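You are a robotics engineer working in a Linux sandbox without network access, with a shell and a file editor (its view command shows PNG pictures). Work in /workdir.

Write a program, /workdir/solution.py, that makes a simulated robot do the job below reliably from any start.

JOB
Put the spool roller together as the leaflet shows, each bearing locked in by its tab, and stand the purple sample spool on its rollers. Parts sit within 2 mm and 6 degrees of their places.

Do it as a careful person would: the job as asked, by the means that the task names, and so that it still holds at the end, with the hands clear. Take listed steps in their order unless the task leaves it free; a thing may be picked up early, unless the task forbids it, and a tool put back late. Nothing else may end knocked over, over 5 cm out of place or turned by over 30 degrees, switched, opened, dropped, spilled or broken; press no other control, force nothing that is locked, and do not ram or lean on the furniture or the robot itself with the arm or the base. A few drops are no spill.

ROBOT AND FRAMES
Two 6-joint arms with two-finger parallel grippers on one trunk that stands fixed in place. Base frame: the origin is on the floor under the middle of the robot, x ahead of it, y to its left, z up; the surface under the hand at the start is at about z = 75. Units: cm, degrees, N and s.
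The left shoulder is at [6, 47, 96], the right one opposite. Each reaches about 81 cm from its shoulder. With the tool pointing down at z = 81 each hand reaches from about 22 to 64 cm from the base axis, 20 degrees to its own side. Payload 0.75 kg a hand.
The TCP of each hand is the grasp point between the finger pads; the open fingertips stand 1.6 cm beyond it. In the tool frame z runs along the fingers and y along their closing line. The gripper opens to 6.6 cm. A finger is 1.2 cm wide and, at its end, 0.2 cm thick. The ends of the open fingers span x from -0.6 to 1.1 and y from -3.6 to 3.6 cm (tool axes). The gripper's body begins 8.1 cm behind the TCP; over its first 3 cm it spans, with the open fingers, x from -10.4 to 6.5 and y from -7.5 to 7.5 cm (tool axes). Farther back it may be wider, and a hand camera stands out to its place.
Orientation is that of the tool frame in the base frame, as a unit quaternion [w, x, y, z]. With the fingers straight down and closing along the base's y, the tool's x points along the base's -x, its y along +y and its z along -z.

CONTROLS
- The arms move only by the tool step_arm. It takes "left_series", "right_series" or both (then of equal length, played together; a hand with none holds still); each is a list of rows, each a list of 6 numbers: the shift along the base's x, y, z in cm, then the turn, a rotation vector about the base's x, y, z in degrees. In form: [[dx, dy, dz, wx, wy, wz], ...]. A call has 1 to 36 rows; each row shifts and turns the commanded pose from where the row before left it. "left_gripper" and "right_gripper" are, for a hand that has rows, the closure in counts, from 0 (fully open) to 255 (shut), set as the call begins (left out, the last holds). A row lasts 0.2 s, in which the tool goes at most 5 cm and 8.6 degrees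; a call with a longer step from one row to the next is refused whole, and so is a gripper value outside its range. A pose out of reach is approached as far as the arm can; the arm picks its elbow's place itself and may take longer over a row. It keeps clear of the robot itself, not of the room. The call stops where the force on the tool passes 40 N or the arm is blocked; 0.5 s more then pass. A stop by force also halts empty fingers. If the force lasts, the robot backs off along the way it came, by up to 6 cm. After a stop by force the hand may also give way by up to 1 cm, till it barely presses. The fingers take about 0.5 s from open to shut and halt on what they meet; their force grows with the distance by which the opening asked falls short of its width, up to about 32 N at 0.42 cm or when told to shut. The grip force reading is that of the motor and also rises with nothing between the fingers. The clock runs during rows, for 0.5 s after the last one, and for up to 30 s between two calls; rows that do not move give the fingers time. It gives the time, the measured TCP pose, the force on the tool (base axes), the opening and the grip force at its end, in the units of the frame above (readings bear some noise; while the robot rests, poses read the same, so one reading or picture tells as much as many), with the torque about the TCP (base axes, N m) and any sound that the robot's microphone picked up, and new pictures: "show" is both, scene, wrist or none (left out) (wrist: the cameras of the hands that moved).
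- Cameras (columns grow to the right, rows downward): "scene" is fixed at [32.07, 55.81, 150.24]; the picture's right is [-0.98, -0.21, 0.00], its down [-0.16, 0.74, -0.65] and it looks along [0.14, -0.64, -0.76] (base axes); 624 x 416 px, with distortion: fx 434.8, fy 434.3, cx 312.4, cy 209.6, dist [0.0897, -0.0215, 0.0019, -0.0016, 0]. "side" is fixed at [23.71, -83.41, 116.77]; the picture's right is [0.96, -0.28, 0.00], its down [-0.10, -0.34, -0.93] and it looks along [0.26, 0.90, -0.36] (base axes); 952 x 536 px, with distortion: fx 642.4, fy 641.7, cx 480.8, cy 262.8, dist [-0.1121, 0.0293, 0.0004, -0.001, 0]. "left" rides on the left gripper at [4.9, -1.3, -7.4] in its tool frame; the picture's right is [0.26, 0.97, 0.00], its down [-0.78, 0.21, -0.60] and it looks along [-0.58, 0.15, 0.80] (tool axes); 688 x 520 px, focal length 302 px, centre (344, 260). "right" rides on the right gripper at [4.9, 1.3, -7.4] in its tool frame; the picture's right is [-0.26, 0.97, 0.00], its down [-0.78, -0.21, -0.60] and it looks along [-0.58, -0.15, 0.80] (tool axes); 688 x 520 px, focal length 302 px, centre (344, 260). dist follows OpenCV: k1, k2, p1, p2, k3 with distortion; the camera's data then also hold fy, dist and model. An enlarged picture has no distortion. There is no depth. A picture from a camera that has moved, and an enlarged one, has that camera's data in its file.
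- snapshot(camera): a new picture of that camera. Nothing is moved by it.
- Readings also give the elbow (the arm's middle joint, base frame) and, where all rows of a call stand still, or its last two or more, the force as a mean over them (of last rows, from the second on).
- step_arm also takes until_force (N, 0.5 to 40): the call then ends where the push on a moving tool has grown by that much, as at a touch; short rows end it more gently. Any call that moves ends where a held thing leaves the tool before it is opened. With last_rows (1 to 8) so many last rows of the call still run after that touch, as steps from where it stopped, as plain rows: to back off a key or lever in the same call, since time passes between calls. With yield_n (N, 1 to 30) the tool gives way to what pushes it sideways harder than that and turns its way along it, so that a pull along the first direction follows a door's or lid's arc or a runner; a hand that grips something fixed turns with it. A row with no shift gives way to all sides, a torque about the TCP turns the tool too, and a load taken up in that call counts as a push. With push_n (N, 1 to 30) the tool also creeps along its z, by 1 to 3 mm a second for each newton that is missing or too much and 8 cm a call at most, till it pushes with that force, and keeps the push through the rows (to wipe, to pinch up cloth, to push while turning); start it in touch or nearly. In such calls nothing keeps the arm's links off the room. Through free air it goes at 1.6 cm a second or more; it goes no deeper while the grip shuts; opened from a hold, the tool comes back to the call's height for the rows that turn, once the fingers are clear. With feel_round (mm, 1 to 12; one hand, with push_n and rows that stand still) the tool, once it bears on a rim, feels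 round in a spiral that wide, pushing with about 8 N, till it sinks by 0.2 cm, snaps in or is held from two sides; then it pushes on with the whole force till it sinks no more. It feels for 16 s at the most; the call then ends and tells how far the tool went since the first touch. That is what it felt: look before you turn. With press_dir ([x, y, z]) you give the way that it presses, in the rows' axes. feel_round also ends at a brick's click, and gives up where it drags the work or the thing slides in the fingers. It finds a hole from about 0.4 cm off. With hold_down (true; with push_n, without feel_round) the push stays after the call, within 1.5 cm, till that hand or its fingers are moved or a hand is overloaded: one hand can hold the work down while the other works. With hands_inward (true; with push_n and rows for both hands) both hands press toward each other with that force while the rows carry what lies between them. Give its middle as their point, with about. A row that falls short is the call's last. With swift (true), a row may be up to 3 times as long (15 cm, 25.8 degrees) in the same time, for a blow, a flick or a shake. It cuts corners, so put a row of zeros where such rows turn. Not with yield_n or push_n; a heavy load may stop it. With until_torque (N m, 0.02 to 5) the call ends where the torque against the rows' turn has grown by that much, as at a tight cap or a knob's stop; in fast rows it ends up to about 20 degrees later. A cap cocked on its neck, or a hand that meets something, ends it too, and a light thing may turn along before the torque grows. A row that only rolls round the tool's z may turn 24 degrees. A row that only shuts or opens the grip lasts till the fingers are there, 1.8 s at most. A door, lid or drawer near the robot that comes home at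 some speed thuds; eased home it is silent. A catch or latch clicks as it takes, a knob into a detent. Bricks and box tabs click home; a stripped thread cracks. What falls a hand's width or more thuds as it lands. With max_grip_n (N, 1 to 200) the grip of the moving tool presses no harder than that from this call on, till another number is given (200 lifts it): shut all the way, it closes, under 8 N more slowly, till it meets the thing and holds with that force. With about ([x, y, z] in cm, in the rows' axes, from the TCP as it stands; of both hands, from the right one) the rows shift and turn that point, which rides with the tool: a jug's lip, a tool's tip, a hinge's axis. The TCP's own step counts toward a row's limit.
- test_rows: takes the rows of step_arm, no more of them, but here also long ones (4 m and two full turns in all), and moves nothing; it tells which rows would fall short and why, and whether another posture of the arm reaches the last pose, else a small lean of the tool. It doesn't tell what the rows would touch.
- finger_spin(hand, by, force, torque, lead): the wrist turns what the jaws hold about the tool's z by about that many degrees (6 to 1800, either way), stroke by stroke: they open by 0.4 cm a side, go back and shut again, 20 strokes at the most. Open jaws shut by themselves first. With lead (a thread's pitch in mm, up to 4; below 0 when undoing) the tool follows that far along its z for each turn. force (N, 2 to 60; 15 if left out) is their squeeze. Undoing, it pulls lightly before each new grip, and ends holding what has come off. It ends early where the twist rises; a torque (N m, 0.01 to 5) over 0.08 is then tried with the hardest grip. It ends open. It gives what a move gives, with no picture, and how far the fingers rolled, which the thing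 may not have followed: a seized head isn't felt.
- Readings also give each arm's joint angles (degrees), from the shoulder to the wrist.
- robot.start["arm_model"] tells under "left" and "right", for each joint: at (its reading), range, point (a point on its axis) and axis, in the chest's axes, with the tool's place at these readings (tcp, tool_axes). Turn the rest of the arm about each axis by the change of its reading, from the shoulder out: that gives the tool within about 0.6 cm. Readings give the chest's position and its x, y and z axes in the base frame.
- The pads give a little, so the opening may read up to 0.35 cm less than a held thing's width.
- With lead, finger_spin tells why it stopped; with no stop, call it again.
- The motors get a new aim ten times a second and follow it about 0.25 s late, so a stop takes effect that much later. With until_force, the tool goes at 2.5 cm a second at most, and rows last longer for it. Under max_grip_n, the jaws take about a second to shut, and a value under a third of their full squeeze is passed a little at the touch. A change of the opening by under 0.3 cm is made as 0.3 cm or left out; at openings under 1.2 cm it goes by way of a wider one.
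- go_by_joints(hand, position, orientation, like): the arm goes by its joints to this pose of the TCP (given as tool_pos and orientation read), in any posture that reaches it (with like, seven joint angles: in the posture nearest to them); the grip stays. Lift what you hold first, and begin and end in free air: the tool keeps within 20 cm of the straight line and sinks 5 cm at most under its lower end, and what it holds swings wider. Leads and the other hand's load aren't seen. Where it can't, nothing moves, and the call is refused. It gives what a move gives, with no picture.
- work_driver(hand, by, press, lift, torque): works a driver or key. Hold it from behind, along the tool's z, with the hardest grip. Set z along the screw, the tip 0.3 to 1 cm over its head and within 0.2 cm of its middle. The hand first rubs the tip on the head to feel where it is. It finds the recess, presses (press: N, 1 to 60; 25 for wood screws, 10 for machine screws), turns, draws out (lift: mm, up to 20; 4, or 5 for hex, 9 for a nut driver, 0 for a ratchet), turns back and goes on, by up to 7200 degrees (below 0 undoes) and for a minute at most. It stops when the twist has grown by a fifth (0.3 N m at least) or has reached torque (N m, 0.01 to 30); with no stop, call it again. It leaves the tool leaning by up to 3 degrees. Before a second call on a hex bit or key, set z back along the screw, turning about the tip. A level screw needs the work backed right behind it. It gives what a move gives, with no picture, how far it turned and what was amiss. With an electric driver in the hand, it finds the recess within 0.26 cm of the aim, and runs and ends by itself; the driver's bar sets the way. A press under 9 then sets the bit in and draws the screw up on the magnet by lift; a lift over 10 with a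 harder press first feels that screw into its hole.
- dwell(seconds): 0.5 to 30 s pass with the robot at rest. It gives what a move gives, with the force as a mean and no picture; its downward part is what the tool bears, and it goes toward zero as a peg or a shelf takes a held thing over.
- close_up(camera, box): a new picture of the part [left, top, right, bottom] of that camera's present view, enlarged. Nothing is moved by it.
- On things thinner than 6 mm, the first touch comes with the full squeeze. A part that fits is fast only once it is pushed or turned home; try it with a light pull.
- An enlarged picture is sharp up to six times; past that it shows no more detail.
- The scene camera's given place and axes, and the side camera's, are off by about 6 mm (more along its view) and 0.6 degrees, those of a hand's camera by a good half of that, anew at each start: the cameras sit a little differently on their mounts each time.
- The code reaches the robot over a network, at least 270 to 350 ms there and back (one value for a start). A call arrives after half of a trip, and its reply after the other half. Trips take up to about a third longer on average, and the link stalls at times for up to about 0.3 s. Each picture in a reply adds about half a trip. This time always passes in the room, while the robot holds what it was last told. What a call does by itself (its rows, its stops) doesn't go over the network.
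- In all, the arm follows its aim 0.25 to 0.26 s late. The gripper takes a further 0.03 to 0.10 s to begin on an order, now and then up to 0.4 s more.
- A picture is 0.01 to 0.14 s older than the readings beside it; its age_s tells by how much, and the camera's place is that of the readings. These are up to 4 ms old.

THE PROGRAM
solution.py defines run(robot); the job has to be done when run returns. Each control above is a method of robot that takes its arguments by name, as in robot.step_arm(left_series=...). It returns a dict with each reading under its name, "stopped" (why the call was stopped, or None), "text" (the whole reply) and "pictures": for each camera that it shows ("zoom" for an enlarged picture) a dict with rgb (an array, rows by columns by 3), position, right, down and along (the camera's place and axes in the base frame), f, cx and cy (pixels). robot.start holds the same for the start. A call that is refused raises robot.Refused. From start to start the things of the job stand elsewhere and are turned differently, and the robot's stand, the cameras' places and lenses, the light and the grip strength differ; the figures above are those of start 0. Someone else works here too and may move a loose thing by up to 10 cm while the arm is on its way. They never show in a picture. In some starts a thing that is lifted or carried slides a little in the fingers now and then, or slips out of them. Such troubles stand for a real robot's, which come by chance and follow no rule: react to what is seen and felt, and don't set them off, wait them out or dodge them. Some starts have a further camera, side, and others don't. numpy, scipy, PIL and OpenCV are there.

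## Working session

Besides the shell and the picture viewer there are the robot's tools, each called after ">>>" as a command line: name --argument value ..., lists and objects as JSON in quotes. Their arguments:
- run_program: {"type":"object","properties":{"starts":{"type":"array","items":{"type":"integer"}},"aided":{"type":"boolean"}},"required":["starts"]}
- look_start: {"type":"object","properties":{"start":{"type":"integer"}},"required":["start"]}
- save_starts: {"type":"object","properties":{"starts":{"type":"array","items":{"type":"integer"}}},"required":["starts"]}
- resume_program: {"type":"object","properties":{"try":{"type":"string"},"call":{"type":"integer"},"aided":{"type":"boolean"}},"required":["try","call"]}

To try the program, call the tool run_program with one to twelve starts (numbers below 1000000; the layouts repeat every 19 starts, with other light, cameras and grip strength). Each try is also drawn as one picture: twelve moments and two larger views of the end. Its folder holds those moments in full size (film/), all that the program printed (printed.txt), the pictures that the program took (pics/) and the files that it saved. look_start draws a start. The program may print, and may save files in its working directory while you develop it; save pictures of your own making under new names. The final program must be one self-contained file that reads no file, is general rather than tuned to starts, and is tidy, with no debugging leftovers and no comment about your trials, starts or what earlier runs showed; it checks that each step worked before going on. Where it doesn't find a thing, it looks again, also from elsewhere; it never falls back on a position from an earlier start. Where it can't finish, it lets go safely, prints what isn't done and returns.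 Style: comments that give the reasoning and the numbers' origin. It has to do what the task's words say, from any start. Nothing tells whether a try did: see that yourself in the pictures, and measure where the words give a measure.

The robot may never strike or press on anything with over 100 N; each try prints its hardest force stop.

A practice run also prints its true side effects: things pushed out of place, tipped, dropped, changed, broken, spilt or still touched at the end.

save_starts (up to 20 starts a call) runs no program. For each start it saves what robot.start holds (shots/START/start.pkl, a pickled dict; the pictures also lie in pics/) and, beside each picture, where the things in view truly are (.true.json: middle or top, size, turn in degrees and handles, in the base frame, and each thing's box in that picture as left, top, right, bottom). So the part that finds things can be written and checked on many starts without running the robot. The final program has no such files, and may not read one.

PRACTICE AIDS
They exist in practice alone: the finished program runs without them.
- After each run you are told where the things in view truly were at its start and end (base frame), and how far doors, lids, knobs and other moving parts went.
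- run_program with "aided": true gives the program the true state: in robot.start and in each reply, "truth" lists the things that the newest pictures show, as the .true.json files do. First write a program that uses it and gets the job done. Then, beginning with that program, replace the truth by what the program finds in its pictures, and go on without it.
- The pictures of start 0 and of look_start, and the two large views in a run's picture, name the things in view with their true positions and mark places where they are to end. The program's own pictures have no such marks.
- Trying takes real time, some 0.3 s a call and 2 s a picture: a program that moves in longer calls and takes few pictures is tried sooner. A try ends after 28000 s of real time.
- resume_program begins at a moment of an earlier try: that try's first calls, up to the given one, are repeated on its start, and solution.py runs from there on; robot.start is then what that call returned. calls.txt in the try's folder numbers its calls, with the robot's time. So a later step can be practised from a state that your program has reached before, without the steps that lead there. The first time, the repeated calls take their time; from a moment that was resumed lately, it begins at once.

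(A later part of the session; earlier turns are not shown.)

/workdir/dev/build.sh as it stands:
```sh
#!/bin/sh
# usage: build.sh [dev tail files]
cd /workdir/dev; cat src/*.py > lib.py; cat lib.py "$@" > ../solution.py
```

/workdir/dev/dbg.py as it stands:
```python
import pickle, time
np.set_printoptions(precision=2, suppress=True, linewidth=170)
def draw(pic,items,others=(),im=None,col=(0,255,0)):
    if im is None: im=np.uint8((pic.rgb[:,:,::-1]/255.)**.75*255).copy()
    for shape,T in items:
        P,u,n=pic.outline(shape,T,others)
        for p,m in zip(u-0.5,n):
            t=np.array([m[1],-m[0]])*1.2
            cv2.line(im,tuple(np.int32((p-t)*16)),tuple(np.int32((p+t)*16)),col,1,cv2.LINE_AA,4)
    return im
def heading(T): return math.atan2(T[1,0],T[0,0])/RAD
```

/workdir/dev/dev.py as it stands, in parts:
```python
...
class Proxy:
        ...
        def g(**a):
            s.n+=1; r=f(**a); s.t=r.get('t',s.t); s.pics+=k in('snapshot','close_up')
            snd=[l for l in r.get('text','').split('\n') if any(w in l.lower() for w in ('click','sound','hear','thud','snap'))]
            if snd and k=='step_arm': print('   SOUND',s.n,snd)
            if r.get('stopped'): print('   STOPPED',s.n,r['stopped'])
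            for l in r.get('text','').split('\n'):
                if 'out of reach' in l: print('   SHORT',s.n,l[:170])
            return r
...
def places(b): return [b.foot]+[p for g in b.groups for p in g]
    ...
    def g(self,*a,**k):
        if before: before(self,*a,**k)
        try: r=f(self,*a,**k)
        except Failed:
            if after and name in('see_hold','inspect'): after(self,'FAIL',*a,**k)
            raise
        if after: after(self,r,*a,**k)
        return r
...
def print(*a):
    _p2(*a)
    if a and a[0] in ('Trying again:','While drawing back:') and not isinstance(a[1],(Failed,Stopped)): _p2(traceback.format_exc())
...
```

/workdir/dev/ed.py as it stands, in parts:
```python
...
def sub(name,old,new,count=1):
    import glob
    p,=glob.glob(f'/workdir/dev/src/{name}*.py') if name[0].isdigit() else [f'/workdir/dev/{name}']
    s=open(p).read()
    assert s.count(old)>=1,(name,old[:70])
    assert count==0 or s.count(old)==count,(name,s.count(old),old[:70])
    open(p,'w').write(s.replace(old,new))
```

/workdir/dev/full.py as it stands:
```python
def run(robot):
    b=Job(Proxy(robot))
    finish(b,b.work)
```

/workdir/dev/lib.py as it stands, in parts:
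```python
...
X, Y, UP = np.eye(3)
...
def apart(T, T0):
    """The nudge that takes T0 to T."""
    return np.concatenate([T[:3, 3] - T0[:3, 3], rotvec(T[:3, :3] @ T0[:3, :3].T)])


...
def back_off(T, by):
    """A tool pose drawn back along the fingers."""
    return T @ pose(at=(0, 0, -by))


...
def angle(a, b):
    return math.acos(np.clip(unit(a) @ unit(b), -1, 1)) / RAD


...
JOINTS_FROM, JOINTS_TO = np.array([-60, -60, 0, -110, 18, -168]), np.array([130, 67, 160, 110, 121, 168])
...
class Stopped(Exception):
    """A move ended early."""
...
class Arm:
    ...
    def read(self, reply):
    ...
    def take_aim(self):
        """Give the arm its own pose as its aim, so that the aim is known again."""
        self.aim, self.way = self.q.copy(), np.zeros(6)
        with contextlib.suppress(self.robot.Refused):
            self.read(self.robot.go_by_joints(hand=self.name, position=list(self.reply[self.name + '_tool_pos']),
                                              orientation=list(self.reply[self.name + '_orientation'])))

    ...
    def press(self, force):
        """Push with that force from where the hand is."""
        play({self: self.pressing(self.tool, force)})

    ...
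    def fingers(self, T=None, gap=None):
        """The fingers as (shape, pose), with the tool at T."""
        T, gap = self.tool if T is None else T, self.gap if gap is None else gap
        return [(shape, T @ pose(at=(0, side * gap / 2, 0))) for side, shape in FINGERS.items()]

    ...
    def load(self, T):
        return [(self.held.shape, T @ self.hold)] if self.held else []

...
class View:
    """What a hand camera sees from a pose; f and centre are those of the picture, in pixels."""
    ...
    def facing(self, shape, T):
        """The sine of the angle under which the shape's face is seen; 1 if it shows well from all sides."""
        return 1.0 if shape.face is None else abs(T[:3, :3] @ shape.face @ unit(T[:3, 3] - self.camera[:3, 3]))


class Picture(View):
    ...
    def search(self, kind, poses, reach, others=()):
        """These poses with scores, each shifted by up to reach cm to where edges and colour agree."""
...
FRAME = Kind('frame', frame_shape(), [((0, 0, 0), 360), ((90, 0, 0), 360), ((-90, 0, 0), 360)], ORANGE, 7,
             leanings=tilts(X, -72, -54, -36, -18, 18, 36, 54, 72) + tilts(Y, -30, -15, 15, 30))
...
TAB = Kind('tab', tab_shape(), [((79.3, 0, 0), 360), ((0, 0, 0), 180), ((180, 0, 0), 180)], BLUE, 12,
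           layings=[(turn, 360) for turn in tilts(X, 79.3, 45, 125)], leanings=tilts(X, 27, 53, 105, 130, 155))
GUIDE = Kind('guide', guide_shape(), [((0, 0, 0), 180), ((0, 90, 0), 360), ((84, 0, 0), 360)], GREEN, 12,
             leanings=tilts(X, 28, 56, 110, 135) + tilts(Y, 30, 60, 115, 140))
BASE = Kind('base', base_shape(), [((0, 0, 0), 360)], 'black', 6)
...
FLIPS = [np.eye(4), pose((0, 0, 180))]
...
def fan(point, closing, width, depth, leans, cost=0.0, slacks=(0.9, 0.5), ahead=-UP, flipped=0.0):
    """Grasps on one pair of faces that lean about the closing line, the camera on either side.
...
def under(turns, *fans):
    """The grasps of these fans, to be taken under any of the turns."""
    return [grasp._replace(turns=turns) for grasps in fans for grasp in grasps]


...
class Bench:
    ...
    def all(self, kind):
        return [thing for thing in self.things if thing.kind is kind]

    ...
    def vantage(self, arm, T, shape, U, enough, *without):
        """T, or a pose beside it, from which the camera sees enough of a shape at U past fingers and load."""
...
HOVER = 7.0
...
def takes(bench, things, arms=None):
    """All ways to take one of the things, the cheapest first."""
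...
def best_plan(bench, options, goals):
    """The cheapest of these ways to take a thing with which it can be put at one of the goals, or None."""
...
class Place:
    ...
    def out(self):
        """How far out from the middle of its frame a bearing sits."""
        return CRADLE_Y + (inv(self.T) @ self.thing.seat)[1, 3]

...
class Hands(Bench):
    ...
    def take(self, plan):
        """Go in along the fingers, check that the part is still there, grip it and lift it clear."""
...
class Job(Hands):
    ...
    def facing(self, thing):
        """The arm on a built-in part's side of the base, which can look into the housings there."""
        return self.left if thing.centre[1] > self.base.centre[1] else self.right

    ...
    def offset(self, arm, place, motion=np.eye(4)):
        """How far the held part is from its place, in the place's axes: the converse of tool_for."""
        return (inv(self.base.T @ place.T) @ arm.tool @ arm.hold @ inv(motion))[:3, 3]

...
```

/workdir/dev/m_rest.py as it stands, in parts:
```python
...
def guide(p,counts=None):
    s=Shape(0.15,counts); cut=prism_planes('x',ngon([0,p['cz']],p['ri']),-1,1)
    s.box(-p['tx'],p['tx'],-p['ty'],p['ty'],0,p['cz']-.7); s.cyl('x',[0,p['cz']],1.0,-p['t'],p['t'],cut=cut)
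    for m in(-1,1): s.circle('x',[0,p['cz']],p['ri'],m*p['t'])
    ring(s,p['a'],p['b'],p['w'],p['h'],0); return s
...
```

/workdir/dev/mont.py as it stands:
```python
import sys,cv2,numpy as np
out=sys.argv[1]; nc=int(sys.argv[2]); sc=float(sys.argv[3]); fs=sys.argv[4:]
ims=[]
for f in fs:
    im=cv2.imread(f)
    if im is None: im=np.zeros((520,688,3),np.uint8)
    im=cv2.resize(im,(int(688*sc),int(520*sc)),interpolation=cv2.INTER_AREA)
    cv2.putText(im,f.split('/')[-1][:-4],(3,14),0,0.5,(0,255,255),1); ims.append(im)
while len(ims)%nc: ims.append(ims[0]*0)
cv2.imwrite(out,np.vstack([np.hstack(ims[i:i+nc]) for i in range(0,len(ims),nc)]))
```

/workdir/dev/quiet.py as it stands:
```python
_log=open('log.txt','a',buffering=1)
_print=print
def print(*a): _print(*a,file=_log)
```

```bash
cd /workdir/runs; grep -H "SHORT" 04[0-9]_*/log.txt 05[0-9]_*/log.txt | cut -c1-200 | head -20; grep -l "SHORT" 04[0-9]_*/log.txt 05[0-9]_*/log.txt | wc -l; ls -d 04[0-9]_* 05[0-9]_* | wc -l; sed -n 1,20p ../dev/src/30_arm.py; grep -h "glide\|press" 060_start250/log.txt | head -24 | cut -c1-100
```

```text
059_start259/log.txt:   SHORT 780 right hand out of reach, approached as far as the arm can: row 7 (row 7: joint 5 at its end (1 is at the shoulder); short by 0.9 cm and 3.0 degrees)
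1
146
# --------------------------------------------------------------------------------------------- Arms
# Joints are in the order waist, shoulder, elbow, forearm roll, wrist pitch, wrist roll.

# From the robot's arm model: the links' lengths, and the upper arm's slant at zero.
UPPER_ARM, FOREARM, HAND, ELBOW_BEND = 30.594, 30.0, 20.0, 11.31
# The joints' working ranges: those of the arm model or less, so that there is room to correct.
JOINTS_FROM, JOINTS_TO = np.array([-60, -60, 0, -110, 18, -168]), np.array([130, 67, 160, 110, 121, 168])
# The tool pointing straight down.
DOWN = np.diag([-1.0, 1.0, -1.0])
# The widest gap, and the middle of the pads, which lies off the TCP (see FINGER).
OPEN, PAD_X = 6.6, 0.35
PAD = np.array([PAD_X, 0, 1.2])
# The hand cameras' pictures, in pixels.
VIEW, FOCAL = np.array([688, 520]), 302.3
# The servos' gains of this type of arm in N m/rad, turned into N cm a degree.
STIFFNESS = np.array([43, 265, 227, 78, 37, 10.4]) * 100 * RAD
# Measured as the gap between aims and readings: how far an aim must lead before friction lets the
# joint follow, and how far each joint sags when the upper arm, the forearm, the tool's z or its x is level.
DEAD_BAND = np.array([0.2, 0.72, 0.43, 0.1, 0.1, 0.3])
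WEIGHT = np.array([[0, 0, 0, 0], [1.0, 0.46, 0.09, 0], [0, 0.62, 0, 0],
     glide 878 [-0.18 -0.02  1.01 -0.21  0.17  0.06] F [ 0.2 -0.4  0.9]
     glide 880 [-0.03  0.21  1.    0.2   0.09  0.06] F [-2.8  4.8  1.8]
     glide 882 [ 0.06 -0.15  1.1  -0.2   0.16 -0.25] F [-0.5 -0.9  2.2]
     glide 883 [ 0.2  -0.3   1.02 -0.61 -0.23  0.15] F [ 0.   1.4 10. ]
     press 884 [ 0.21 -0.3   1.02 -0.53 -0.32  0.06] F [ 1.7 -2.5 10.9]
     glide 886 [ 0.15 -0.13  1.29 -0.28 -0.08  0.08] F [-1.5  6.4  1. ]
     glide 888 [ 0.06 -0.03  1.24 -0.45 -0.07  0.22] F [ 0.1 -0.7  2.5]
     glide 889 [ 0.2  -0.36  1.04 -1.02 -0.31 -0.02] F [-1.   0.9  5.9]
     press 890 [ 0.22 -0.36  1.04 -1.02 -0.47 -0.03] F [ 2.1 -3.7  7. ]
     glide 892 [ 0.03  0.15  1.1   0.03 -0.07  0.14] F [-1.2 -0.3  0.8]
     glide 893 [ 0.01 -0.07  0.7  -0.46 -0.22  0.12] F [ 1.  -1.6  2.1]
     press 894 [-0.01 -0.06  0.51 -0.46 -0.22  0.11] F [ 2.3 -4.2  2.9]
     glide 895 [-0.04 -0.05  0.01 -0.05  0.02  0.11] F [-3.6  7.1  1.3]
     glide 930 [ 0.04 -0.07  0.58 -0.3  -0.15 -0.19] F [-0.2  1.3 -2.7]
     glide 931 [ 0.02  0.06 -0.03 -0.18 -0.02 -0.01] F [3.2 3.4 8.1]
     glide 932 [ 0.01  0.04 -0.   -0.18 -0.02 -0.01] F [ 1.7  3.  -0.9]
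     glide 935 [-0.04 -0.03 -0.01 -0.41  0.32 -0.15] F [-4.4 -5.1 -4.3]
     glide 936 [ 0.01  0.09  0.01 -0.07 -0.03 -0.12] F [ 2.8  4.2 -2.3]
```

```bash
cd /workdir/runs; cat > /tmp/gs.py <<'E'
import re,glob,numpy as np
np.set_printoptions(precision=2,suppress=True,linewidth=160)
rows=[]
for d in sorted(glob.glob('04[0-9]_*')+glob.glob('05[0-9]_*')):
    try: s=open(d+'/log.txt').read()
    except: continue
    m=re.search(r'build_in guide.*?(?=build_in spool|\Z)',s,re.S)
    if not m: continue
    t=m[0]; take=re.search(r' take \d+ (\w+) guide cost \S+ w (\S+) gap \S+ lean (\d+)',t)
    k=re.search(r'straight_in \d+\n(.*?)(?:  seat \d+\n(.*?)(?=  assembly|Trying)|\Z)',t,re.S)
    if not k or not take: continue
    n=len(re.findall(r'press',k[1])); g=re.findall(r'(?:glide|press) \d+ \[([^\]]*)\]',k[2] or '')
    f=np.array(g[-1].split(),float)[:3] if g else np.full(3,np.nan)
    zs=[float(x.split()[2]) for x in re.findall(r'press \d+ \[([^\]]*)\]',k[1])]
    hl=re.search(r'hold \d+ .*? lean (\d+)',t)
    base=re.search(r'assembly',t)
    rows.append((d,take[1],take[2],hl and hl[1],n,f,zs[:1]))
import collections
print(len(rows),sorted(collections.Counter(r[4] for r in rows).items()))
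F=np.array([r[5] for r in rows]); print(np.nanmean(F,0),np.nanstd(F,0))
for r in rows:
    if r[4]>2: print(r)
print(collections.Counter((r[1],r[2],r[3]) for r in rows))
E
python3 /tmp/gs.py
```

```text
96 [(0, 49), (1, 23), (2, 9), (3, 2), (4, 2), (5, 2), (6, 1), (8, 2), (9, 1), (11, 2), (26, 1), (41, 1), (110, 1)]
[-0.01  0.07  0.01] [0.12 0.16 0.07]
('040_start145', 'left', '1.00', '15', 5, array([-0.01,  0.14,  0.02]), [0.99])
('042_start157', 'left', '1.00', '30', 4, array([-0.21,  0.37,  0.08]), [1.04])
('047_start167', 'left', '1.00', '15', 3, array([-0.1 ,  0.27, -0.16]), [0.84])
('049_start184', 'left', '1.00', '15', 11, array([-0.46,  0.32, -0.04]), [0.95])
('049_start190', 'left', '1.00', '15', 110, array([nan, nan, nan]), [1.0])
('049_start192', 'left', '1.00', '61', 5, array([-0.07,  0.02,  0.05]), [0.76])
('049_start193', 'left', '1.00', '0', 8, array([ 0.01, -0.  , -0.01]), [1.61])
('051_start216', 'left', '1.00', '15', 41, array([-0.45,  0.14,  0.03]), [0.94])
('051_start219', 'left', '1.00', '16', 8, array([-0.24,  0.62,  0.23]), [0.65])
('054_start225', 'left', '1.00', '15', 3, array([-0.07,  0.3 , -0.06]), [0.96])
('055_start234', 'left', '1.00', '16', 9, array([-0.1 ,  0.03, -0.08]), [0.72])
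('055_start242', 'left', '1.00', '15', 26, array([nan, nan, nan]), [1.58])
('056_start238', 'left', '1.00', '15', 11, array([-0.44,  0.32, -0.  ]), [0.92])
('058_start250', 'left', '1.00', '0', 6, array([nan, nan, nan]), [0.81])
('058_start258', 'left', '1.00', '0', 4, array([ 0.02, -0.06,  0.05]), [0.7])
Counter({('left', '1.00', '15'): 44, ('left', '1.00', '0'): 22, ('left', '1.00', '1'): 11, ('left', '1.00', '16'): 8, ('left', '1.00', '30'): 3, ('left', '1.00', '6'): 3, ('left', '1.00', '45'): 2, ('left', '1.00', '14'): 1, ('left', '1.00', '61'): 1, ('left', '1.00', '32'): 1})
```

```bash
cd /workdir/runs; sed -n '/build_in guide/,/build_in spool/p' 056_start238/log.txt | cut -c1-170 | head -70; sed -n '/build_in guide/,/build_in spool/p' 058_start258/log.txt | cut -c1-170 | head -50
```

```text
== CP 974 build_in guide t 2207 cpu 292 pics 287
  look guide True [48.9  27.14 77.69] [ 0.06  0.04 -0.01 -0.01 -0.04  0.06] sp 0.03 sh 0.93 vw 0.91 col 1.00 p183_look_guide
 take 978 left guide cost 3.5 w 1.00 gap 1.90 lean 15 [48.9  27.14 77.69]
  last look 0.98 p184_lastlook
  shut 0.99
  took gap 0.99 miss [-0.   -0.06  0.1  -0.25  0.   -0.  ]
  hold 990 True [-0.01  0.27 -0.05 -2.86 -0.47 -2.62] raw [-0.02  0.28 -0.02 -2.85 -0.47 -2.63] lean 15  sp 0.00 sh 0.80 vw 0.98 col 0.97 p185_hold
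  assembly 992 left True [ 0.05  0.05 -0.   -0.13 -0.27 -0.03] z 74.99 whole 0.93 sp 0.81 sh 0.95 vw 0.36 col 1.00 p186_asm
  straight_in 993
     glide 995 [ 0.13 -0.08  1.24 -0.06  0.01  0.21] F [ 0.2 -1.2  1.4]
     glide 996 [ 0.09 -0.05  0.92 -0.06 -0.02  0.07] F [-3.3  4.7  4.2]
     press 997 [ 0.1  -0.07  0.92 -0.22 -0.2   0.03] F [ 1.2 -1.1  6.7]
     glide 999 [-0.14  0.2   0.96  0.44  0.26 -0.13] F [-3.   4.   0.7]
     glide 1001 [-0.   -0.02  1.21 -0.06 -0.02  0.07] F [-1.9  2.1  0.3]
     glide 1002 [ 0.24 -0.38  0.96 -0.72 -0.55 -0.18] F [-1.9  2.9  3.8]
     press 1003 [ 0.25 -0.36  0.96 -0.8  -0.63 -0.16] F [ 3.8 -5.5  8.4]
     glide 1005 [-0.01 -0.06  1.26 -0.14  0.06  0.05] F [-0.5 -0.9  1.4]
     glide 1007 [ 0.14  0.1   1.15 -0.23 -0.2   0.03] F [-0.2 -0.2  2.7]
     glide 1008 [ 0.19 -0.07  0.93 -0.47 -0.28  0.05] F [-3.5  5.4  2.3]
     press 1009 [ 0.19 -0.05  0.92 -0.55 -0.36  0.07] F [ 2.9 -4.9  9.5]
     glide 1011 [-0.04  0.23  1.07 -0.06 -0.05  0.03] F [-1.7  1.8  1.6]
     glide 1013 [ 0.03  0.12  0.91 -0.22 -0.18  0.22] F [ 2.  -2.2  3.2]
     glide 1014 [ 0.05 -0.04  0.91 -0.05 -0.18  0.11] F [-4.5  7.6  4.4]
     press 1015 [ 0.07 -0.06  0.92 -0.38 -0.36  0.07] F [ 1.4 -2.4  7.2]
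  hold 1017 True [ 0.04  0.08  0.02 -1.01  0.18 -0.06] raw [ 0.04  0.09  0.02 -1.01  0.18 -0.06] lean 16 (np.float64(0.9), np.float64(1.12)) sp 0.25 sh 0.85 vw 1.00 col 1
  assembly 1019 left True [-0.01 -0.    0.    0.    0.08  0.03] z 75.00 whole 0.93 sp 0.74 sh 0.92 vw 0.38 col 0.96 p188_asm
     glide 1022 [-0.15  0.13  0.88  0.45  0.27 -0.06] F [-2.7  5.2  1.1]
     glide 1024 [ 0.11 -0.4   1.57 -0.3  -0.28 -0.14] F [-2.8  4.6  0.2]
     glide 1026 [-0.06 -0.24  1.59 -0.31 -0.18  0.53] F [-2.3  3.9  1.4]
     glide 1027 [-0.05 -0.25  0.9  -0.38 -0.11  0.56] F [1.5 0.9 6.1]
     press 1028 [-0.11 -0.18  0.93 -0.29 -0.24  0.26] F [-1.7  2.5  5.7]
     glide 1030 [-0.03 -0.25  1.49 -0.54 -0.34  0.08] F [-3.4  3.9  1. ]
     glide 1032 [ 0.02 -0.06  1.34 -0.29 -0.14 -0.1 ] F [-0.2  0.9  1.7]
     glide 1033 [ 0.03 -0.04  0.9  -0.3  -0.3   0.03] F [-0.5  0.7  7. ]
     press 1034 [ 0.03 -0.03  0.9  -0.29 -0.46 -0.02] F [ 1.7 -2.5  8.5]
     glide 1036 [-0.14  0.06  1.44  0.04 -0.01 -0.29] F [-3.   4.7  0.1]
     glide 1038 [ 0.07  0.05  1.37 -0.13 -0.3  -0.07] F [-0.4 -0.4  1.5]
     glide 1039 [ 0.11  0.04  0.88 -0.29 -0.15 -0.07] F [-4.3  7.1  5. ]
     press 1040 [ 0.14  0.02  0.87 -0.3  -0.33 -0.13] F [ 2.8 -3.6  7.3]
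     glide 1042 [ 0.23  0.07  1.43 -0.3  -0.34 -0.24] F [0.2 0.1 1.5]
     glide 1043 [ 0.27  0.04  0.91 -0.46 -0.29  0.11] F [-1.4  1.6  5.7]
     press 1044 [ 0.27  0.04  0.92 -0.55 -0.39  0.05] F [ 0.4 -0.5  6.1]
  hold 1046 True [-0.01  0.    0.    0.04 -0.09  0.04] raw [-0.01  0.    0.01  0.04 -0.09  0.04] lean 16  sp 0.04 sh 0.87 vw 1.00 col 0.90 p189_hold
  assembly 1048 left True [-0.03  0.04 -0.    0.02  0.08  0.02] z 75.00 whole 0.93 sp 0.78 sh 1.00 vw 0.39 col 1.00 p190_asm
     glide 1051 [-0.01  0.18  1.24 -0.3  -0.34  0.08] F [-5.1  5.8  0.4]
     glide 1052 [ 0.17 -0.03  0.89 -0.71 -0.57  0.2 ] F [-1.8  2.   3.5]
     press 1053 [ 0.09  0.11  0.88 -0.39 -0.41  0.18] F [-2.4  2.3  6.4]
     glide 1055 [-0.05  0.2   1.21 -0.3  -0.31  0.25] F [ 0.6 -1.1  1.3]
     glide 1057 [-0.04 -0.1   1.57 -0.71 -0.42 -0.02] F [-0.9  1.8  1.6]
     glide 1059 [-0.29  0.35  1.31  0.11 -0.1   0.05] F [0.1 1.8 1.6]
     glide 1060 [-0.18  0.07  0.87 -0.62 -0.35  0.03] F [-2.3  2.3  2. ]
     press 1061 [-0.18  0.07  0.87 -0.7  -0.43  0.05] F [ 2.1 -1.7  4.8]
     glide 1063 [ 0.01 -0.43  1.74 -0.64 -0.32 -0.1 ] F [-1.6  2.7  0.9]
     glide 1065 [-0.31  0.17  1.25 -0.05 -0.25  0.07] F [ 0.3 -0.9  1.7]
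     glide 1067 [-0.16 -0.17  1.42 -0.23 -0.2   0.25] F [0.  0.9 1.5]
     glide 1068 [-0.23 -0.05  0.83 -0.21 -0.09  0.04] F [ 0.2 -0.1  9.1]
     press 1069 [-0.39  0.27  0.25  0.21  0.13 -0.01] F [ 1.4 -2.6  2.1]
  seat 1069
     glide 1070 [-0.44  0.32 -0.    0.29  0.03 -0.06] F [-0.2  0.2  7.5]
  assembly 1075 left True [-0.15  0.17  0.   -0.02 -0.18 -1.62] z 75.00 whole 0.93 sp 0.73 sh 0.97 vw 0.39 col 1.00 p191_asm
  sits 1076 left guide True [ 0.01 -0.01  0.06  0.26  0.3   0.05]  sp 0.00 sh 0.98 vw 0.96 col 1.00 p192_sits
== CP 1076 build_in spool t 2397 cpu 304 pics 298
== CP 697 build_in guide t 1468 cpu 148 pics 177
  look guide True [45.5  39.98 77.7 ] [ 0.16  0.05  0.02 -0.01  0.05  4.1 ] sp 0.00 sh 0.71 vw 0.85 col 1.00 p129_look_guide
 take 700 left guide cost 1.1 w 1.00 gap 1.90 lean 0 [45.5  39.98 77.7 ]
  last look 1.00 p130_lastlook
  shut 0.97
  took gap 0.97 miss [ 0.   -0.06  0.04 -0.09  0.    0.  ]
  hold 713 True [ 0.02  0.05 -0.01 -0.79 -0.29  0.25] raw [ 0.03  0.05 -0.03 -0.8  -0.3   0.25] lean 0  sp 0.00 sh 0.90 vw 0.83 col 0.92 p131_hold
  assembly 715 left True [ 0.05 -0.04  0.01  0.17  0.25  0.36] z 75.01 whole 0.92 sp 0.94 sh 0.83 vw 0.31 col 1.00 p132_asm
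  straight_in 716
     glide 718 [ 0.1   0.06  1.03  0.09  0.06 -0.21] F [-0.8  1.1  0.5]
     glide 719 [ 0.09 -0.07  0.94 -0.15 -0.19 -0.06] F [-0.8  2.8  8.9]
     press 720 [ 0.02  0.04  0.7   0.09  0.06 -0.06] F [ 0.9 -1.6  1.2]
  hold 722 True [ 0.01 -0.01 -0.02  0.04  0.05  0.3 ] raw [ 0.01 -0.01 -0.04  0.04  0.04  0.31] lean 1  sp 0.00 sh 0.87 vw 0.83 col 0.88 p133_hold
  assembly 724 left True [ 0.01  0.03 -0.01 -0.08 -0.21 -0.18] z 75.00 whole 0.92 sp 0.80 sh 0.94 vw 0.31 col 1.00 p134_asm
     glide 727 [-0.19  0.21  1.03  0.52  0.14 -0.02] F [-0.9  3.   4.2]
     glide 729 [-0.03 -0.17  1.14  0.12  0.21 -0.01] F [0.  0.8 1. ]
     glide 731 [ 0.1  -0.22  1.11 -0.12 -0.19 -0.18] F [-3.5  4.9  1. ]
     glide 732 [ 0.12 -0.29  1.03 -0.44 -0.35 -0.04] F [ 0.7 -1.  12.5]
     press 733 [ 0.12 -0.3   1.04 -0.44 -0.35 -0.04] F [ 1.7 -1.5  9.3]
     glide 735 [-0.07  0.17  1.04  0.12  0.23 -0.19] F [-2.8  2.8  4.2]
     glide 737 [ 0.19 -0.02  1.1  -0.28 -0.02  0.13] F [0.5 0.4 1. ]
     glide 739 [ 0.13  0.17  1.1  -0.04 -0.1  -0.03] F [-0.9  1.1  0.8]
     glide 740 [ 0.17  0.07  1.04 -0.28 -0.18 -0.04] F [-2.   2.6  8.6]
     press 741 [ 0.19  0.05  1.04 -0.36 -0.26 -0.04] F [ 1.5 -2.2  7.9]
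     glide 743 [-0.06  0.01  1.37 -0.44 -0.19 -0.04] F [1.2 0.5 0.7]
     glide 744 [ 0.01 -0.07  0.96 -0.53 -0.27  0.11] F [-1.3  4.1  5.1]
     press 745 [-0.06  0.07  0.66 -0.45 -0.18  0.09] F [-1.3 -0.6  2.3]
  hold 747 True [-0.   -0.01 -0.01  0.18 -0.06 -0.05] raw [ 0.   -0.02 -0.01  0.18 -0.06 -0.05] lean 1  sp 0.01 sh 0.91 vw 0.83 col 0.97 p135_hold
  assembly 749 left True [-0.04  0.05 -0.   -0.   -0.   -0.34] z 74.99 whole 0.92 sp 0.83 sh 0.94 vw 0.34 col 1.00 p136_asm
     glide 752 [-0.09  0.03  1.09  0.02  0.05  0.19] F [ 0.5 -0.7  1.1]
     glide 753 [-0.01 -0.04  0.39 -0.14 -0.1  -0.16] F [0.7 0.7 2.2]
  seat 753
     glide 754 [ 0.02 -0.06  0.05 -0.06 -0.01 -0.17] F [-3.   4.   5.2]
  assembly 760 left True [-0.06 -0.03  0.    0.14  0.08  0.07] z 75.00 whole 0.90 sp 0.81 sh 0.98 vw 0.41 col 1.00 p137_asm
  sits 761 left guide False [-0.06 -0.    0.01  0.02  2.05  3.56]  sp 0.00 sh 0.69 vw 0.79 col 0.86 p138_sits
  assembly 764 left True [ 0.02 -0.09  0.01  0.04  0.05 -0.01] z 75.01 whole 0.90 sp 0.78 sh 0.99 vw 0.41 col 0.96 p139_asm
  sits 765 left guide True [ 0.03  0.09  0.08 -0.66  0.07  0.4 ]  sp 0.00 sh 0.99 vw 0.76 col 0.64 p140_sits
== CP 765 build_in spool t 1601 cpu 156 pics 190
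```

```bash
cd /workdir/runs/056_start238; python3 ../../dev/mont.py /tmp/m.png 3 0.85 p184* p185* p186* p189* p190* p192*
```

```text
(no output)
```

View /tmp/m.png

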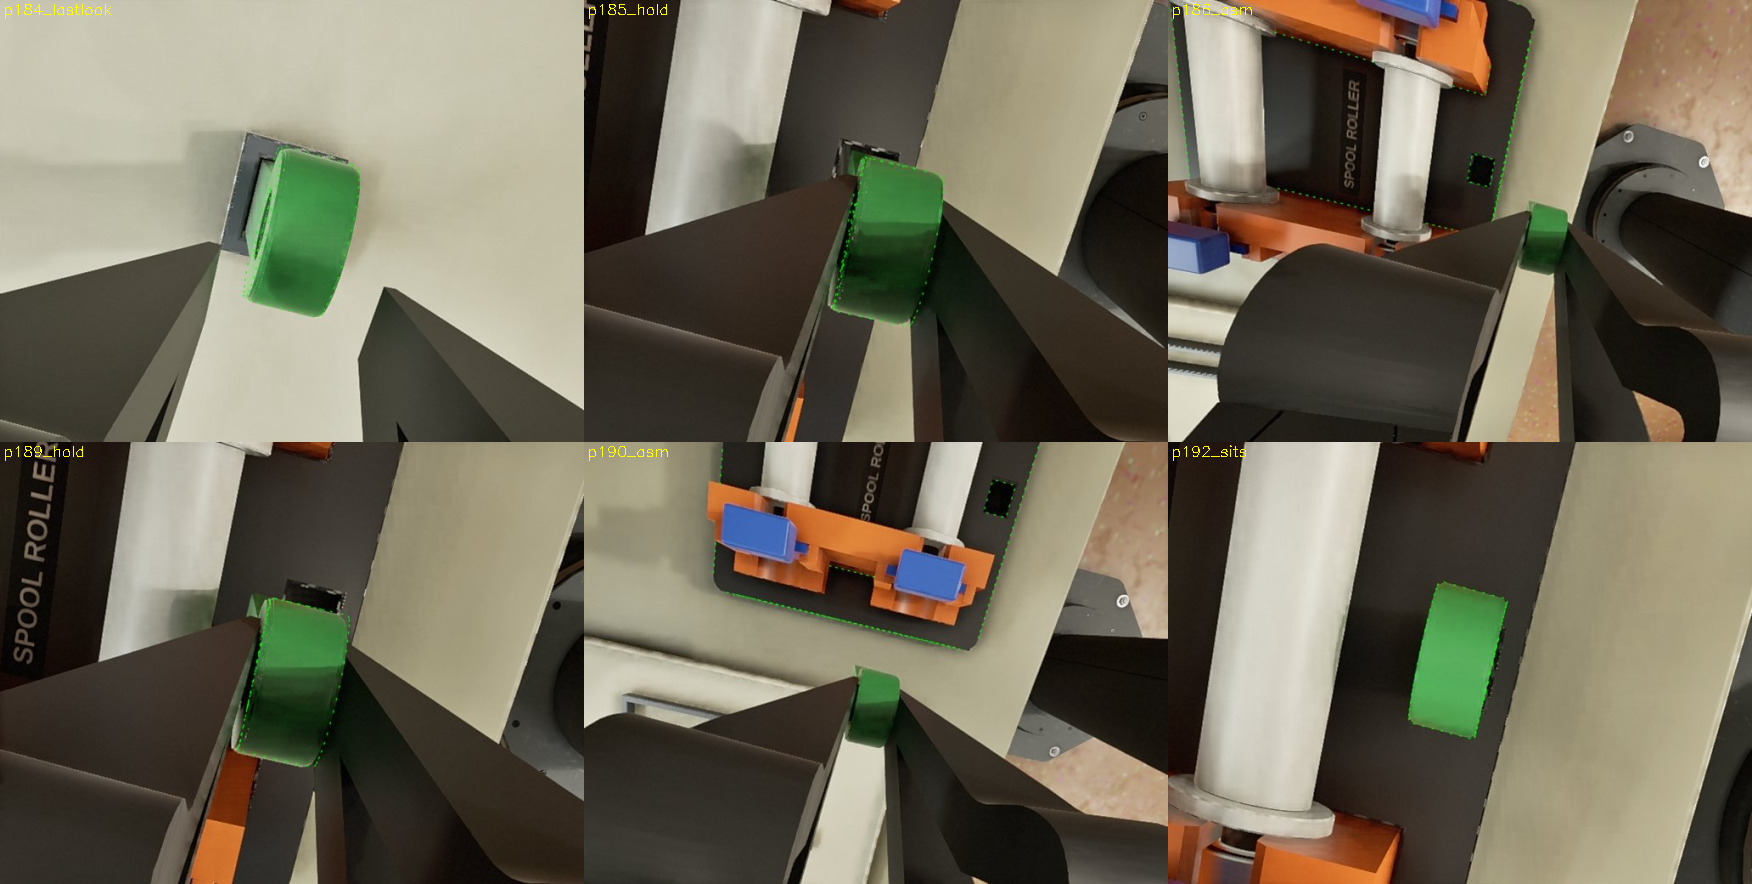

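```bash
cd /workdir/runs; cat > /tmp/gs2.py <<'E'
import re,glob,numpy as np
np.set_printoptions(precision=2,suppress=True,linewidth=160)
rows=[]
for d in sorted(glob.glob('04[0-9]_*')+glob.glob('05[0-9]_*')):
    try: s=open(d+'/log.txt').read()
    except: continue
    m=re.search(r'build_in guide.*?(?=build_in spool|\Z)',s,re.S)
    if not m: continue
    t=m[0]
    k=re.search(r'straight_in \d+\n(.*?)(?:  seat \d+\n(.*?)(?=  assembly|Trying)|\Z)',t,re.S)
    h=re.search(r'hold \d+ \w+ \[([^\]]*)\] raw \[([^\]]*)\] lean (\d+).*? sh (\S+) vw (\S+)',t)
    if not k or not h: continue
    n=len(re.findall(r'press',k[1])); g=re.findall(r'(?:glide|press) \d+ \[([^\]]*)\]',k[2] or '')
    f=np.array(g[-1].split(),float)[:3] if g else np.full(3,np.nan)
    rows.append((round(int(h[3])/15)*15,float(h[5])>0.9,d,n,np.array(h[1].split(),float),f,float(h[4])))
import itertools
rows.sort(key=lambda r:r[:2])
for key,g in itertools.groupby(rows,key=lambda r:r[:2]):
    g=list(g); H=np.array([r[4] for r in g]); F=np.array([r[5] for r in g])
    print(key,len(g),'pecks',sorted(r[3] for r in g),'\n   hold med',np.median(H,0),'mad',1.48*np.median(abs(H-np.median(H,0)),0),'max',abs(H).max(0),'\n   final',np.nanmean(F,0),np.nanstd(F,0),'sh',np.median([r[6] for r in g]))
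for r in rows:
    if r[3]>2: print(r)
E
python3 /tmp/gs2.py
```

```text
(0, False) 33 pecks [0, 0, 0, 0, 0, 0, 0, 0, 0, 0, 0, 0, 0, 0, 0, 0, 0, 0, 0, 0, 0, 0, 0, 0, 1, 1, 1, 2, 2, 2, 4, 6, 8] 
   hold med [-0.01  0.01 -0.01  0.18 -0.54  0.15] mad [0.04 0.06 0.04 0.75 0.24 0.44] max [0.24 0.17 0.29 2.58 4.5  4.24] 
   final [ 0.04 -0.    0.01] [0.07 0.06 0.04] sh 0.88
(0, True) 3 pecks [0, 0, 1] 
   hold med [-0.07  0.06  0.09 -4.18 -1.84 -0.06] mad [0.03 0.06 0.1  2.34 1.39 0.25] max [0.09 0.1  0.39 5.76 8.65 0.51] 
   final [ 0.07 -0.11 -0.03] [0.08 0.07 0.01] sh 0.89
(15, False) 50 pecks [0, 0, 0, 0, 0, 0, 0, 0, 0, 0, 0, 0, 0, 0, 0, 0, 0, 0, 0, 0, 0, 0, 1, 1, 1, 1, 1, 1, 1, 1, 1, 1, 1, 1, 1, 1, 1, 2, 2, 2, 2, 2, 2, 3, 3, 5, 8, 9, 26, 110] 
   hold med [ 0.    0.   -0.01  0.15 -0.08 -0.05] mad [0.04 0.06 0.04 0.67 0.21 0.18] max [0.2  0.08 0.68 1.18 2.27 0.88] 
   final [-0.02  0.09  0.01] [0.08 0.17 0.09] sh 0.86
(15, True) 3 pecks [11, 11, 41] 
   hold med [ 0.01  0.31 -0.06 -3.24 -0.3  -2.62] mad [0.   0.06 0.01 0.56 0.25 0.  ] max [0.01 0.36 0.07 3.87 0.47 3.18] 
   final [-0.45  0.26 -0.  ] [0.01 0.08 0.03] sh 0.8
(30, False) 4 pecks [0, 1, 1, 4] 
   hold med [-0.13 -0.03  0.03  0.46 -1.42  0.6 ] mad [0.07 0.04 0.04 0.95 0.49 0.53] max [0.26 0.11 0.31 1.56 1.8  1.16] 
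   final [-0.1   0.27  0.08] [0.09 0.16 0.01] sh 0.895
(45, False) 1 pecks [1] 
   hold med [-0.12  0.03  0.01  0.22 -0.05 -0.37] mad [0. 0. 0. 0. 0. 0.] max [0.12 0.03 0.01 0.22 0.05 0.37] 
   final [-0.13  0.2   0.03] [0. 0. 0.] sh 0.92
(45, True) 1 pecks [1] 
   hold med [ 0.02  0.11  0.07 -4.4  -0.36 -4.63] mad [0. 0. 0. 0. 0. 0.] max [0.02 0.11 0.07 4.4  0.36 4.63] 
   final [-0.16  0.39  0.06] [0. 0. 0.] sh 0.81
(60, True) 1 pecks [5] 
   hold med [-0.06  0.01  0.27 -2.   -4.02 -1.71] mad [0. 0. 0. 0. 0. 0.] max [0.06 0.01 0.27 2.   4.02 1.71] 
   final [-0.07  0.02  0.05] [0. 0. 0.] sh 0.8
(0, False, '049_start193', 8, array([ 0.24,  0.17,  0.23,  0.45, -2.74,  4.24]), array([ 0.01, -0.  , -0.01]), 0.75)
(0, False, '058_start250', 6, array([-0.22,  0.06,  0.29, -2.58, -4.5 , -0.25]), array([nan, nan, nan]), 0.72)
(0, False, '058_start258', 4, array([ 0.02,  0.05, -0.01, -0.79, -0.29,  0.25]), array([ 0.02, -0.06,  0.05]), 0.9)
(15, False, '040_start145', 5, array([ 0.01, -0.03, -0.02,  0.28,  0.06,  0.66]), array([-0.01,  0.14,  0.02]), 0.88)
(15, False, '047_start167', 3, array([ 0.03,  0.04, -0.07, -0.41, -0.22, -0.33]), array([-0.1 ,  0.27, -0.16]), 0.75)
(15, False, '049_start190', 110, array([-0.07, -0.03,  0.03,  0.4 , -1.48,  0.74]), array([nan, nan, nan]), 0.88)
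(15, False, '051_start219', 8, array([-0.09, -0.04, -0.04,  0.64, -1.14, -0.01]), array([-0.24,  0.62,  0.23]), 0.85)
(15, False, '054_start225', 3, array([ 0.  , -0.01, -0.01,  0.3 , -0.26,  0.06]), array([-0.07,  0.3 , -0.06]), 0.85)
(15, False, '055_start234', 9, array([-0.02,  0.05, -0.04, -0.69,  0.01, -0.12]), array([-0.1 ,  0.03, -0.08]), 0.83)
(15, False, '055_start242', 26, array([ 0.04,  0.02, -0.  , -0.25, -0.03,  0.08]), array([nan, nan, nan]), 0.81)
(15, True, '049_start184', 11, array([ 0.01,  0.36, -0.06, -3.87,  0.18, -2.62]), array([-0.46,  0.32, -0.04]), 0.81)
(15, True, '051_start216', 41, array([ 0.01,  0.31, -0.07, -3.24, -0.3 , -3.18]), array([-0.45,  0.14,  0.03]), 0.78)
(15, True, '056_start238', 11, array([-0.01,  0.27, -0.05, -2.86, -0.47, -2.62]), array([-0.44,  0.32, -0.  ]), 0.8)
(30, False, '042_start157', 4, array([-0.1 , -0.01, -0.01,  0.  , -1.14,  0.44]), array([-0.21,  0.37,  0.08]), 0.87)
(60, True, '049_start192', 5, array([-0.06,  0.01,  0.27, -2.  , -4.02, -1.71]), array([-0.07,  0.02,  0.05]), 0.8)
```

```bash
cd /workdir/dev; cat > /tmp/ed2.py <<'E'
from ed import sub
sub('85','''        # A part can shift along the pads and turn about their closing line, and hardly else. The camera
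        # looks along a tab and can't tell its turn or distance; those are known from when it was taken.
        turning = np.array([2, 6, 2]) * (0.02 if kind is TAB else 1)
''','''        # A part can shift along the pads and turn about their closing line, and hardly else. The camera looks
        # along a tab and can't tell its turn or distance, and the guide's ring may hide how its post points;
        # those are known from when the part was taken.
        turning = np.array([2, 6, 2]) * {TAB: 0.02, GUIDE: (0.02, 1, 0.02)}.get(kind, 1)
''')
sub('50','''    # By the ring's faces or its rim; on one that lies, the pads keep higher.
    GUIDE: under(FLIPS, fan((0, 0, 3.75), X, 1.0, 0.6, (0, 15, 30, 45)),
                 fan((0, 0, 3.6), Y, 2.0, 0.35, (0, 15, 30, 45), 1),
                 fan((0, 0, 3.6), X, 1.0, 0.35, (60, 75, 90, 110), 1),
                 fan((0.25, 0, 3.6), Y, 2.0, 0.25, (32, 45, 60, 75, 90, 110), 2)),''',
'''    # By the ring's faces or its rim, best in line with the post; on one that lies, the pads keep higher.
    GUIDE: under(FLIPS, fan((0, 0, 3.75), X, 1.0, 0.6, [0]), fan((0, 0, 3.75), X, 1.0, 0.6, (15, 30, 45), 1),
                 fan((0, 0, 3.6), Y, 2.0, 0.35, (0, 15, 30, 45), 2),
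                 fan((0, 0, 3.6), X, 1.0, 0.35, (60, 75, 90, 110), 2),
                 fan((0.25, 0, 3.6), Y, 2.0, 0.25, (32, 45, 60, 75, 90, 110), 3)),''')
sub('90','''            # On the rim the part stays up, in the opening it follows: half of the way tells them apart.
            if self.offset(arm, place, motion)[2] > rim - 0.28:
                # On one end of a frame, more than this would turn it in the fingers.
                arm.press(-(3.5 if place.kind is FRAME else 5) * UP)
            sunk = rim - self.offset(arm, place, motion)[2]
            if sunk > 0.28:
''','''            # On the rim the part stays up, in the opening it follows: half of the way tells them apart.
            before, sunk = -math.inf, rim - self.offset(arm, place, motion)[2]
            while before + 0.12 < sunk <= 0.28:
                # It is pressed on as long as it follows. More force would turn a frame in the fingers.
                arm.press(-(3.5 if place.kind is FRAME else 5) * UP)
                before, sunk = sunk, rim - self.offset(arm, place, motion)[2]
            if sunk > 0.28:
''')
sub('30','''        if reply['stopped']:
            for arm in orders:
                arm.take_aim()
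            raise Stopped(reply['stopped'])''','''        # After a row that is out of reach, the rest of the way would be played from a wrong place.
        if reply['stopped'] or 'out of reach' in reply['text']:
            for arm in orders:
                arm.take_aim()
            raise Stopped(reply['stopped'] or 'a pose is out of reach')''')
sub('70','''            short = 0.0
''','''            # A way falls short by the clearance that it lacks, and by the degrees that it is out of the joints' ranges.
            short = np.maximum(0, np.maximum(JOINTS_FROM - path, path - JOINTS_TO) - 3).sum()
''')
E
PYTHONPATH=. python3 /tmp/ed2.py; ./build.sh dbg.py quiet.py dev.py full.py; python3 lint.py; awk 'length>120' lib.py
python3 - <<'E'
import pickle
s=pickle.load(open('/workdir/shots/0/start.pkl','rb'))
print([j['range'] for j in (s['arm_model']['left']['joints'] if 'joints' in s['arm_model']['left'] else s['arm_model']['left'])])
E
cat > t27.py <<'E'
from ld import *
import glob,re,collections
c=collections.Counter()
for d in sorted(glob.glob('/workdir/runs/05[48]_*')):
    m=re.search(r'CP (\d+) build_in guide',open(d+'/log.txt').read())
    if not m: continue
    b=load(d.split('/')[-1],m[1]); b.foot.thing=b.all(BASE)[0]
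    g=b.all(GUIDE)[0]; p=best_plan(b,takes(b,[g]),[b.base.T@b.places[-2].T]); T=g.T@p.grasp.pose
    hover=back_off(T,HOVER); V=b.vantage(p.arm,hover,g.shape,g.T,0.75,g)
    print(d[-12:],round(p.cost,1),p.arm.name,p.grasp.width,round(angle(T[:3,2],-UP)),V[:3,3]-hover[:3,3],round(View(V@p.arm.mount).facing(g.shape,g.T),2))
E
python3 t27.py
```

```text
undefined set()
attrs set()
unused ['run'] []
054_start220 1.3 left 1.0 0 [8.31 3.44 3.  ] 0.41
054_start221 3.4 left 1.0 15 [8.31 3.44 3.  ] 0.39
054_start222 1.5 left 1.0 0 [8.31 3.44 3.  ] 0.41
054_start223 3.5 left 1.0 15 [8.31 3.44 3.  ] 0.37
054_start224 3.4 left 1.0 15 [8.31 3.44 3.  ] 0.38
054_start225 3.2 left 1.0 15 [8.31 3.44 3.  ] 0.4
054_start226 3.3 left 1.0 15 [8.31 3.44 3.  ] 0.42
054_start227 1.6 left 1.0 0 [8.31 3.44 3.  ] 0.41
054_start228 1.6 left 1.0 0 [8.31 3.44 3.  ] 0.4
054_start229 2.7 left 1.0 0 [8.31 3.44 3.  ] 0.4
054_start230 4.5 left 1.0 15 [8.31 3.44 3.  ] 0.4
054_start231 1.8 left 1.0 0 [8.31 3.44 3.  ] 0.4
058_start249 3.8 left 1.0 15 [8.31 3.44 3.  ] 0.4
058_start250 1.8 left 1.0 0 [8.31 3.44 3.  ] 0.4
058_start251 3.6 left 1.0 15 [8.31 3.44 3.  ] 0.39
058_start252 7.9 left 1.0 30 [8.31 3.44 3.  ] 0.45
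058_start253 3.2 left 1.0 15 [8.31 3.44 3.  ] 0.38
058_start254 3.2 left 1.0 15 [8.31 3.44 3.  ] 0.4
058_start255 1.6 left 1.0 0 [8.31 3.44 3.  ] 0.41
058_start256 1.5 left 1.0 0 [8.31 3.44 3.  ] 0.4
058_start257 4.0 left 1.0 15 [8.31 3.44 3.  ] 0.38
058_start258 1.3 left 1.0 0 [8.31 3.44 3.  ] 0.39
058_start259 3.5 left 1.0 15 [8.31 3.44 3.  ] 0.4
058_start260 1.5 left 1.0 0 [8.31 3.44 3.  ] 0.39Traceback (most recent call last):
  File "<stdin>", line 3, in <module>
TypeError: string indices must be integers, not 'str'
```

```bash
cd /workdir/dev; python3 - <<'E'
import pickle
s=pickle.load(open('/workdir/shots/0/start.pkl','rb'))
m=s['arm_model']['left']; print(m.keys())
print(m['range'] if 'range' in m else [(k,v.get('range')) for k,v in m.items() if isinstance(v,dict)])
E
grep -n "JOINTS_" src/*
```

```text
dict_keys(['at', 'range', 'point', 'axis', 'slides', 'tcp', 'tool_axes'])
[[-175.0, 175.0], [-104.0, 70.0], [0.0, 0.0], [2.0, 178.0], [-175.0, 175.0], [-105.0, 126.0], [-175.0, 175.0]]
src/30_arm.py:7:JOINTS_FROM, JOINTS_TO = np.array([-60, -60, 0, -110, 18, -168]), np.array([130, 67, 160, 110, 121, 168])
src/30_arm.py:114:        return min(np.min(q - JOINTS_FROM), np.min(JOINTS_TO - q), 6 * (59.8 - stretch))
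src/70_cell.py:54:            short = np.maximum(0, np.maximum(JOINTS_FROM - path, path - JOINTS_TO) - 3).sum()
```

```bash
cd /workdir/dev; cat > /tmp/ed3.py <<'E'
from ed import sub
sub('70','''            # A way falls short by the clearance that it lacks, and by the degrees that it is out of the joints' ranges.
            short = np.maximum(0, np.maximum(JOINTS_FROM - path, path - JOINTS_TO) - 3).sum()
''','''            # A way may lack clearance, or be so high that the wrist's pitch, which ends at 126 degrees, runs out.
            short = sum(max(0, q[4] - 125) for q in path)
''')
E
PYTHONPATH=. python3 /tmp/ed3.py; ./build.sh dbg.py quiet.py dev.py full.py; python3 lint.py; awk 'length>120' lib.py
```

```text
undefined set()
attrs set()
unused ['run'] []
```

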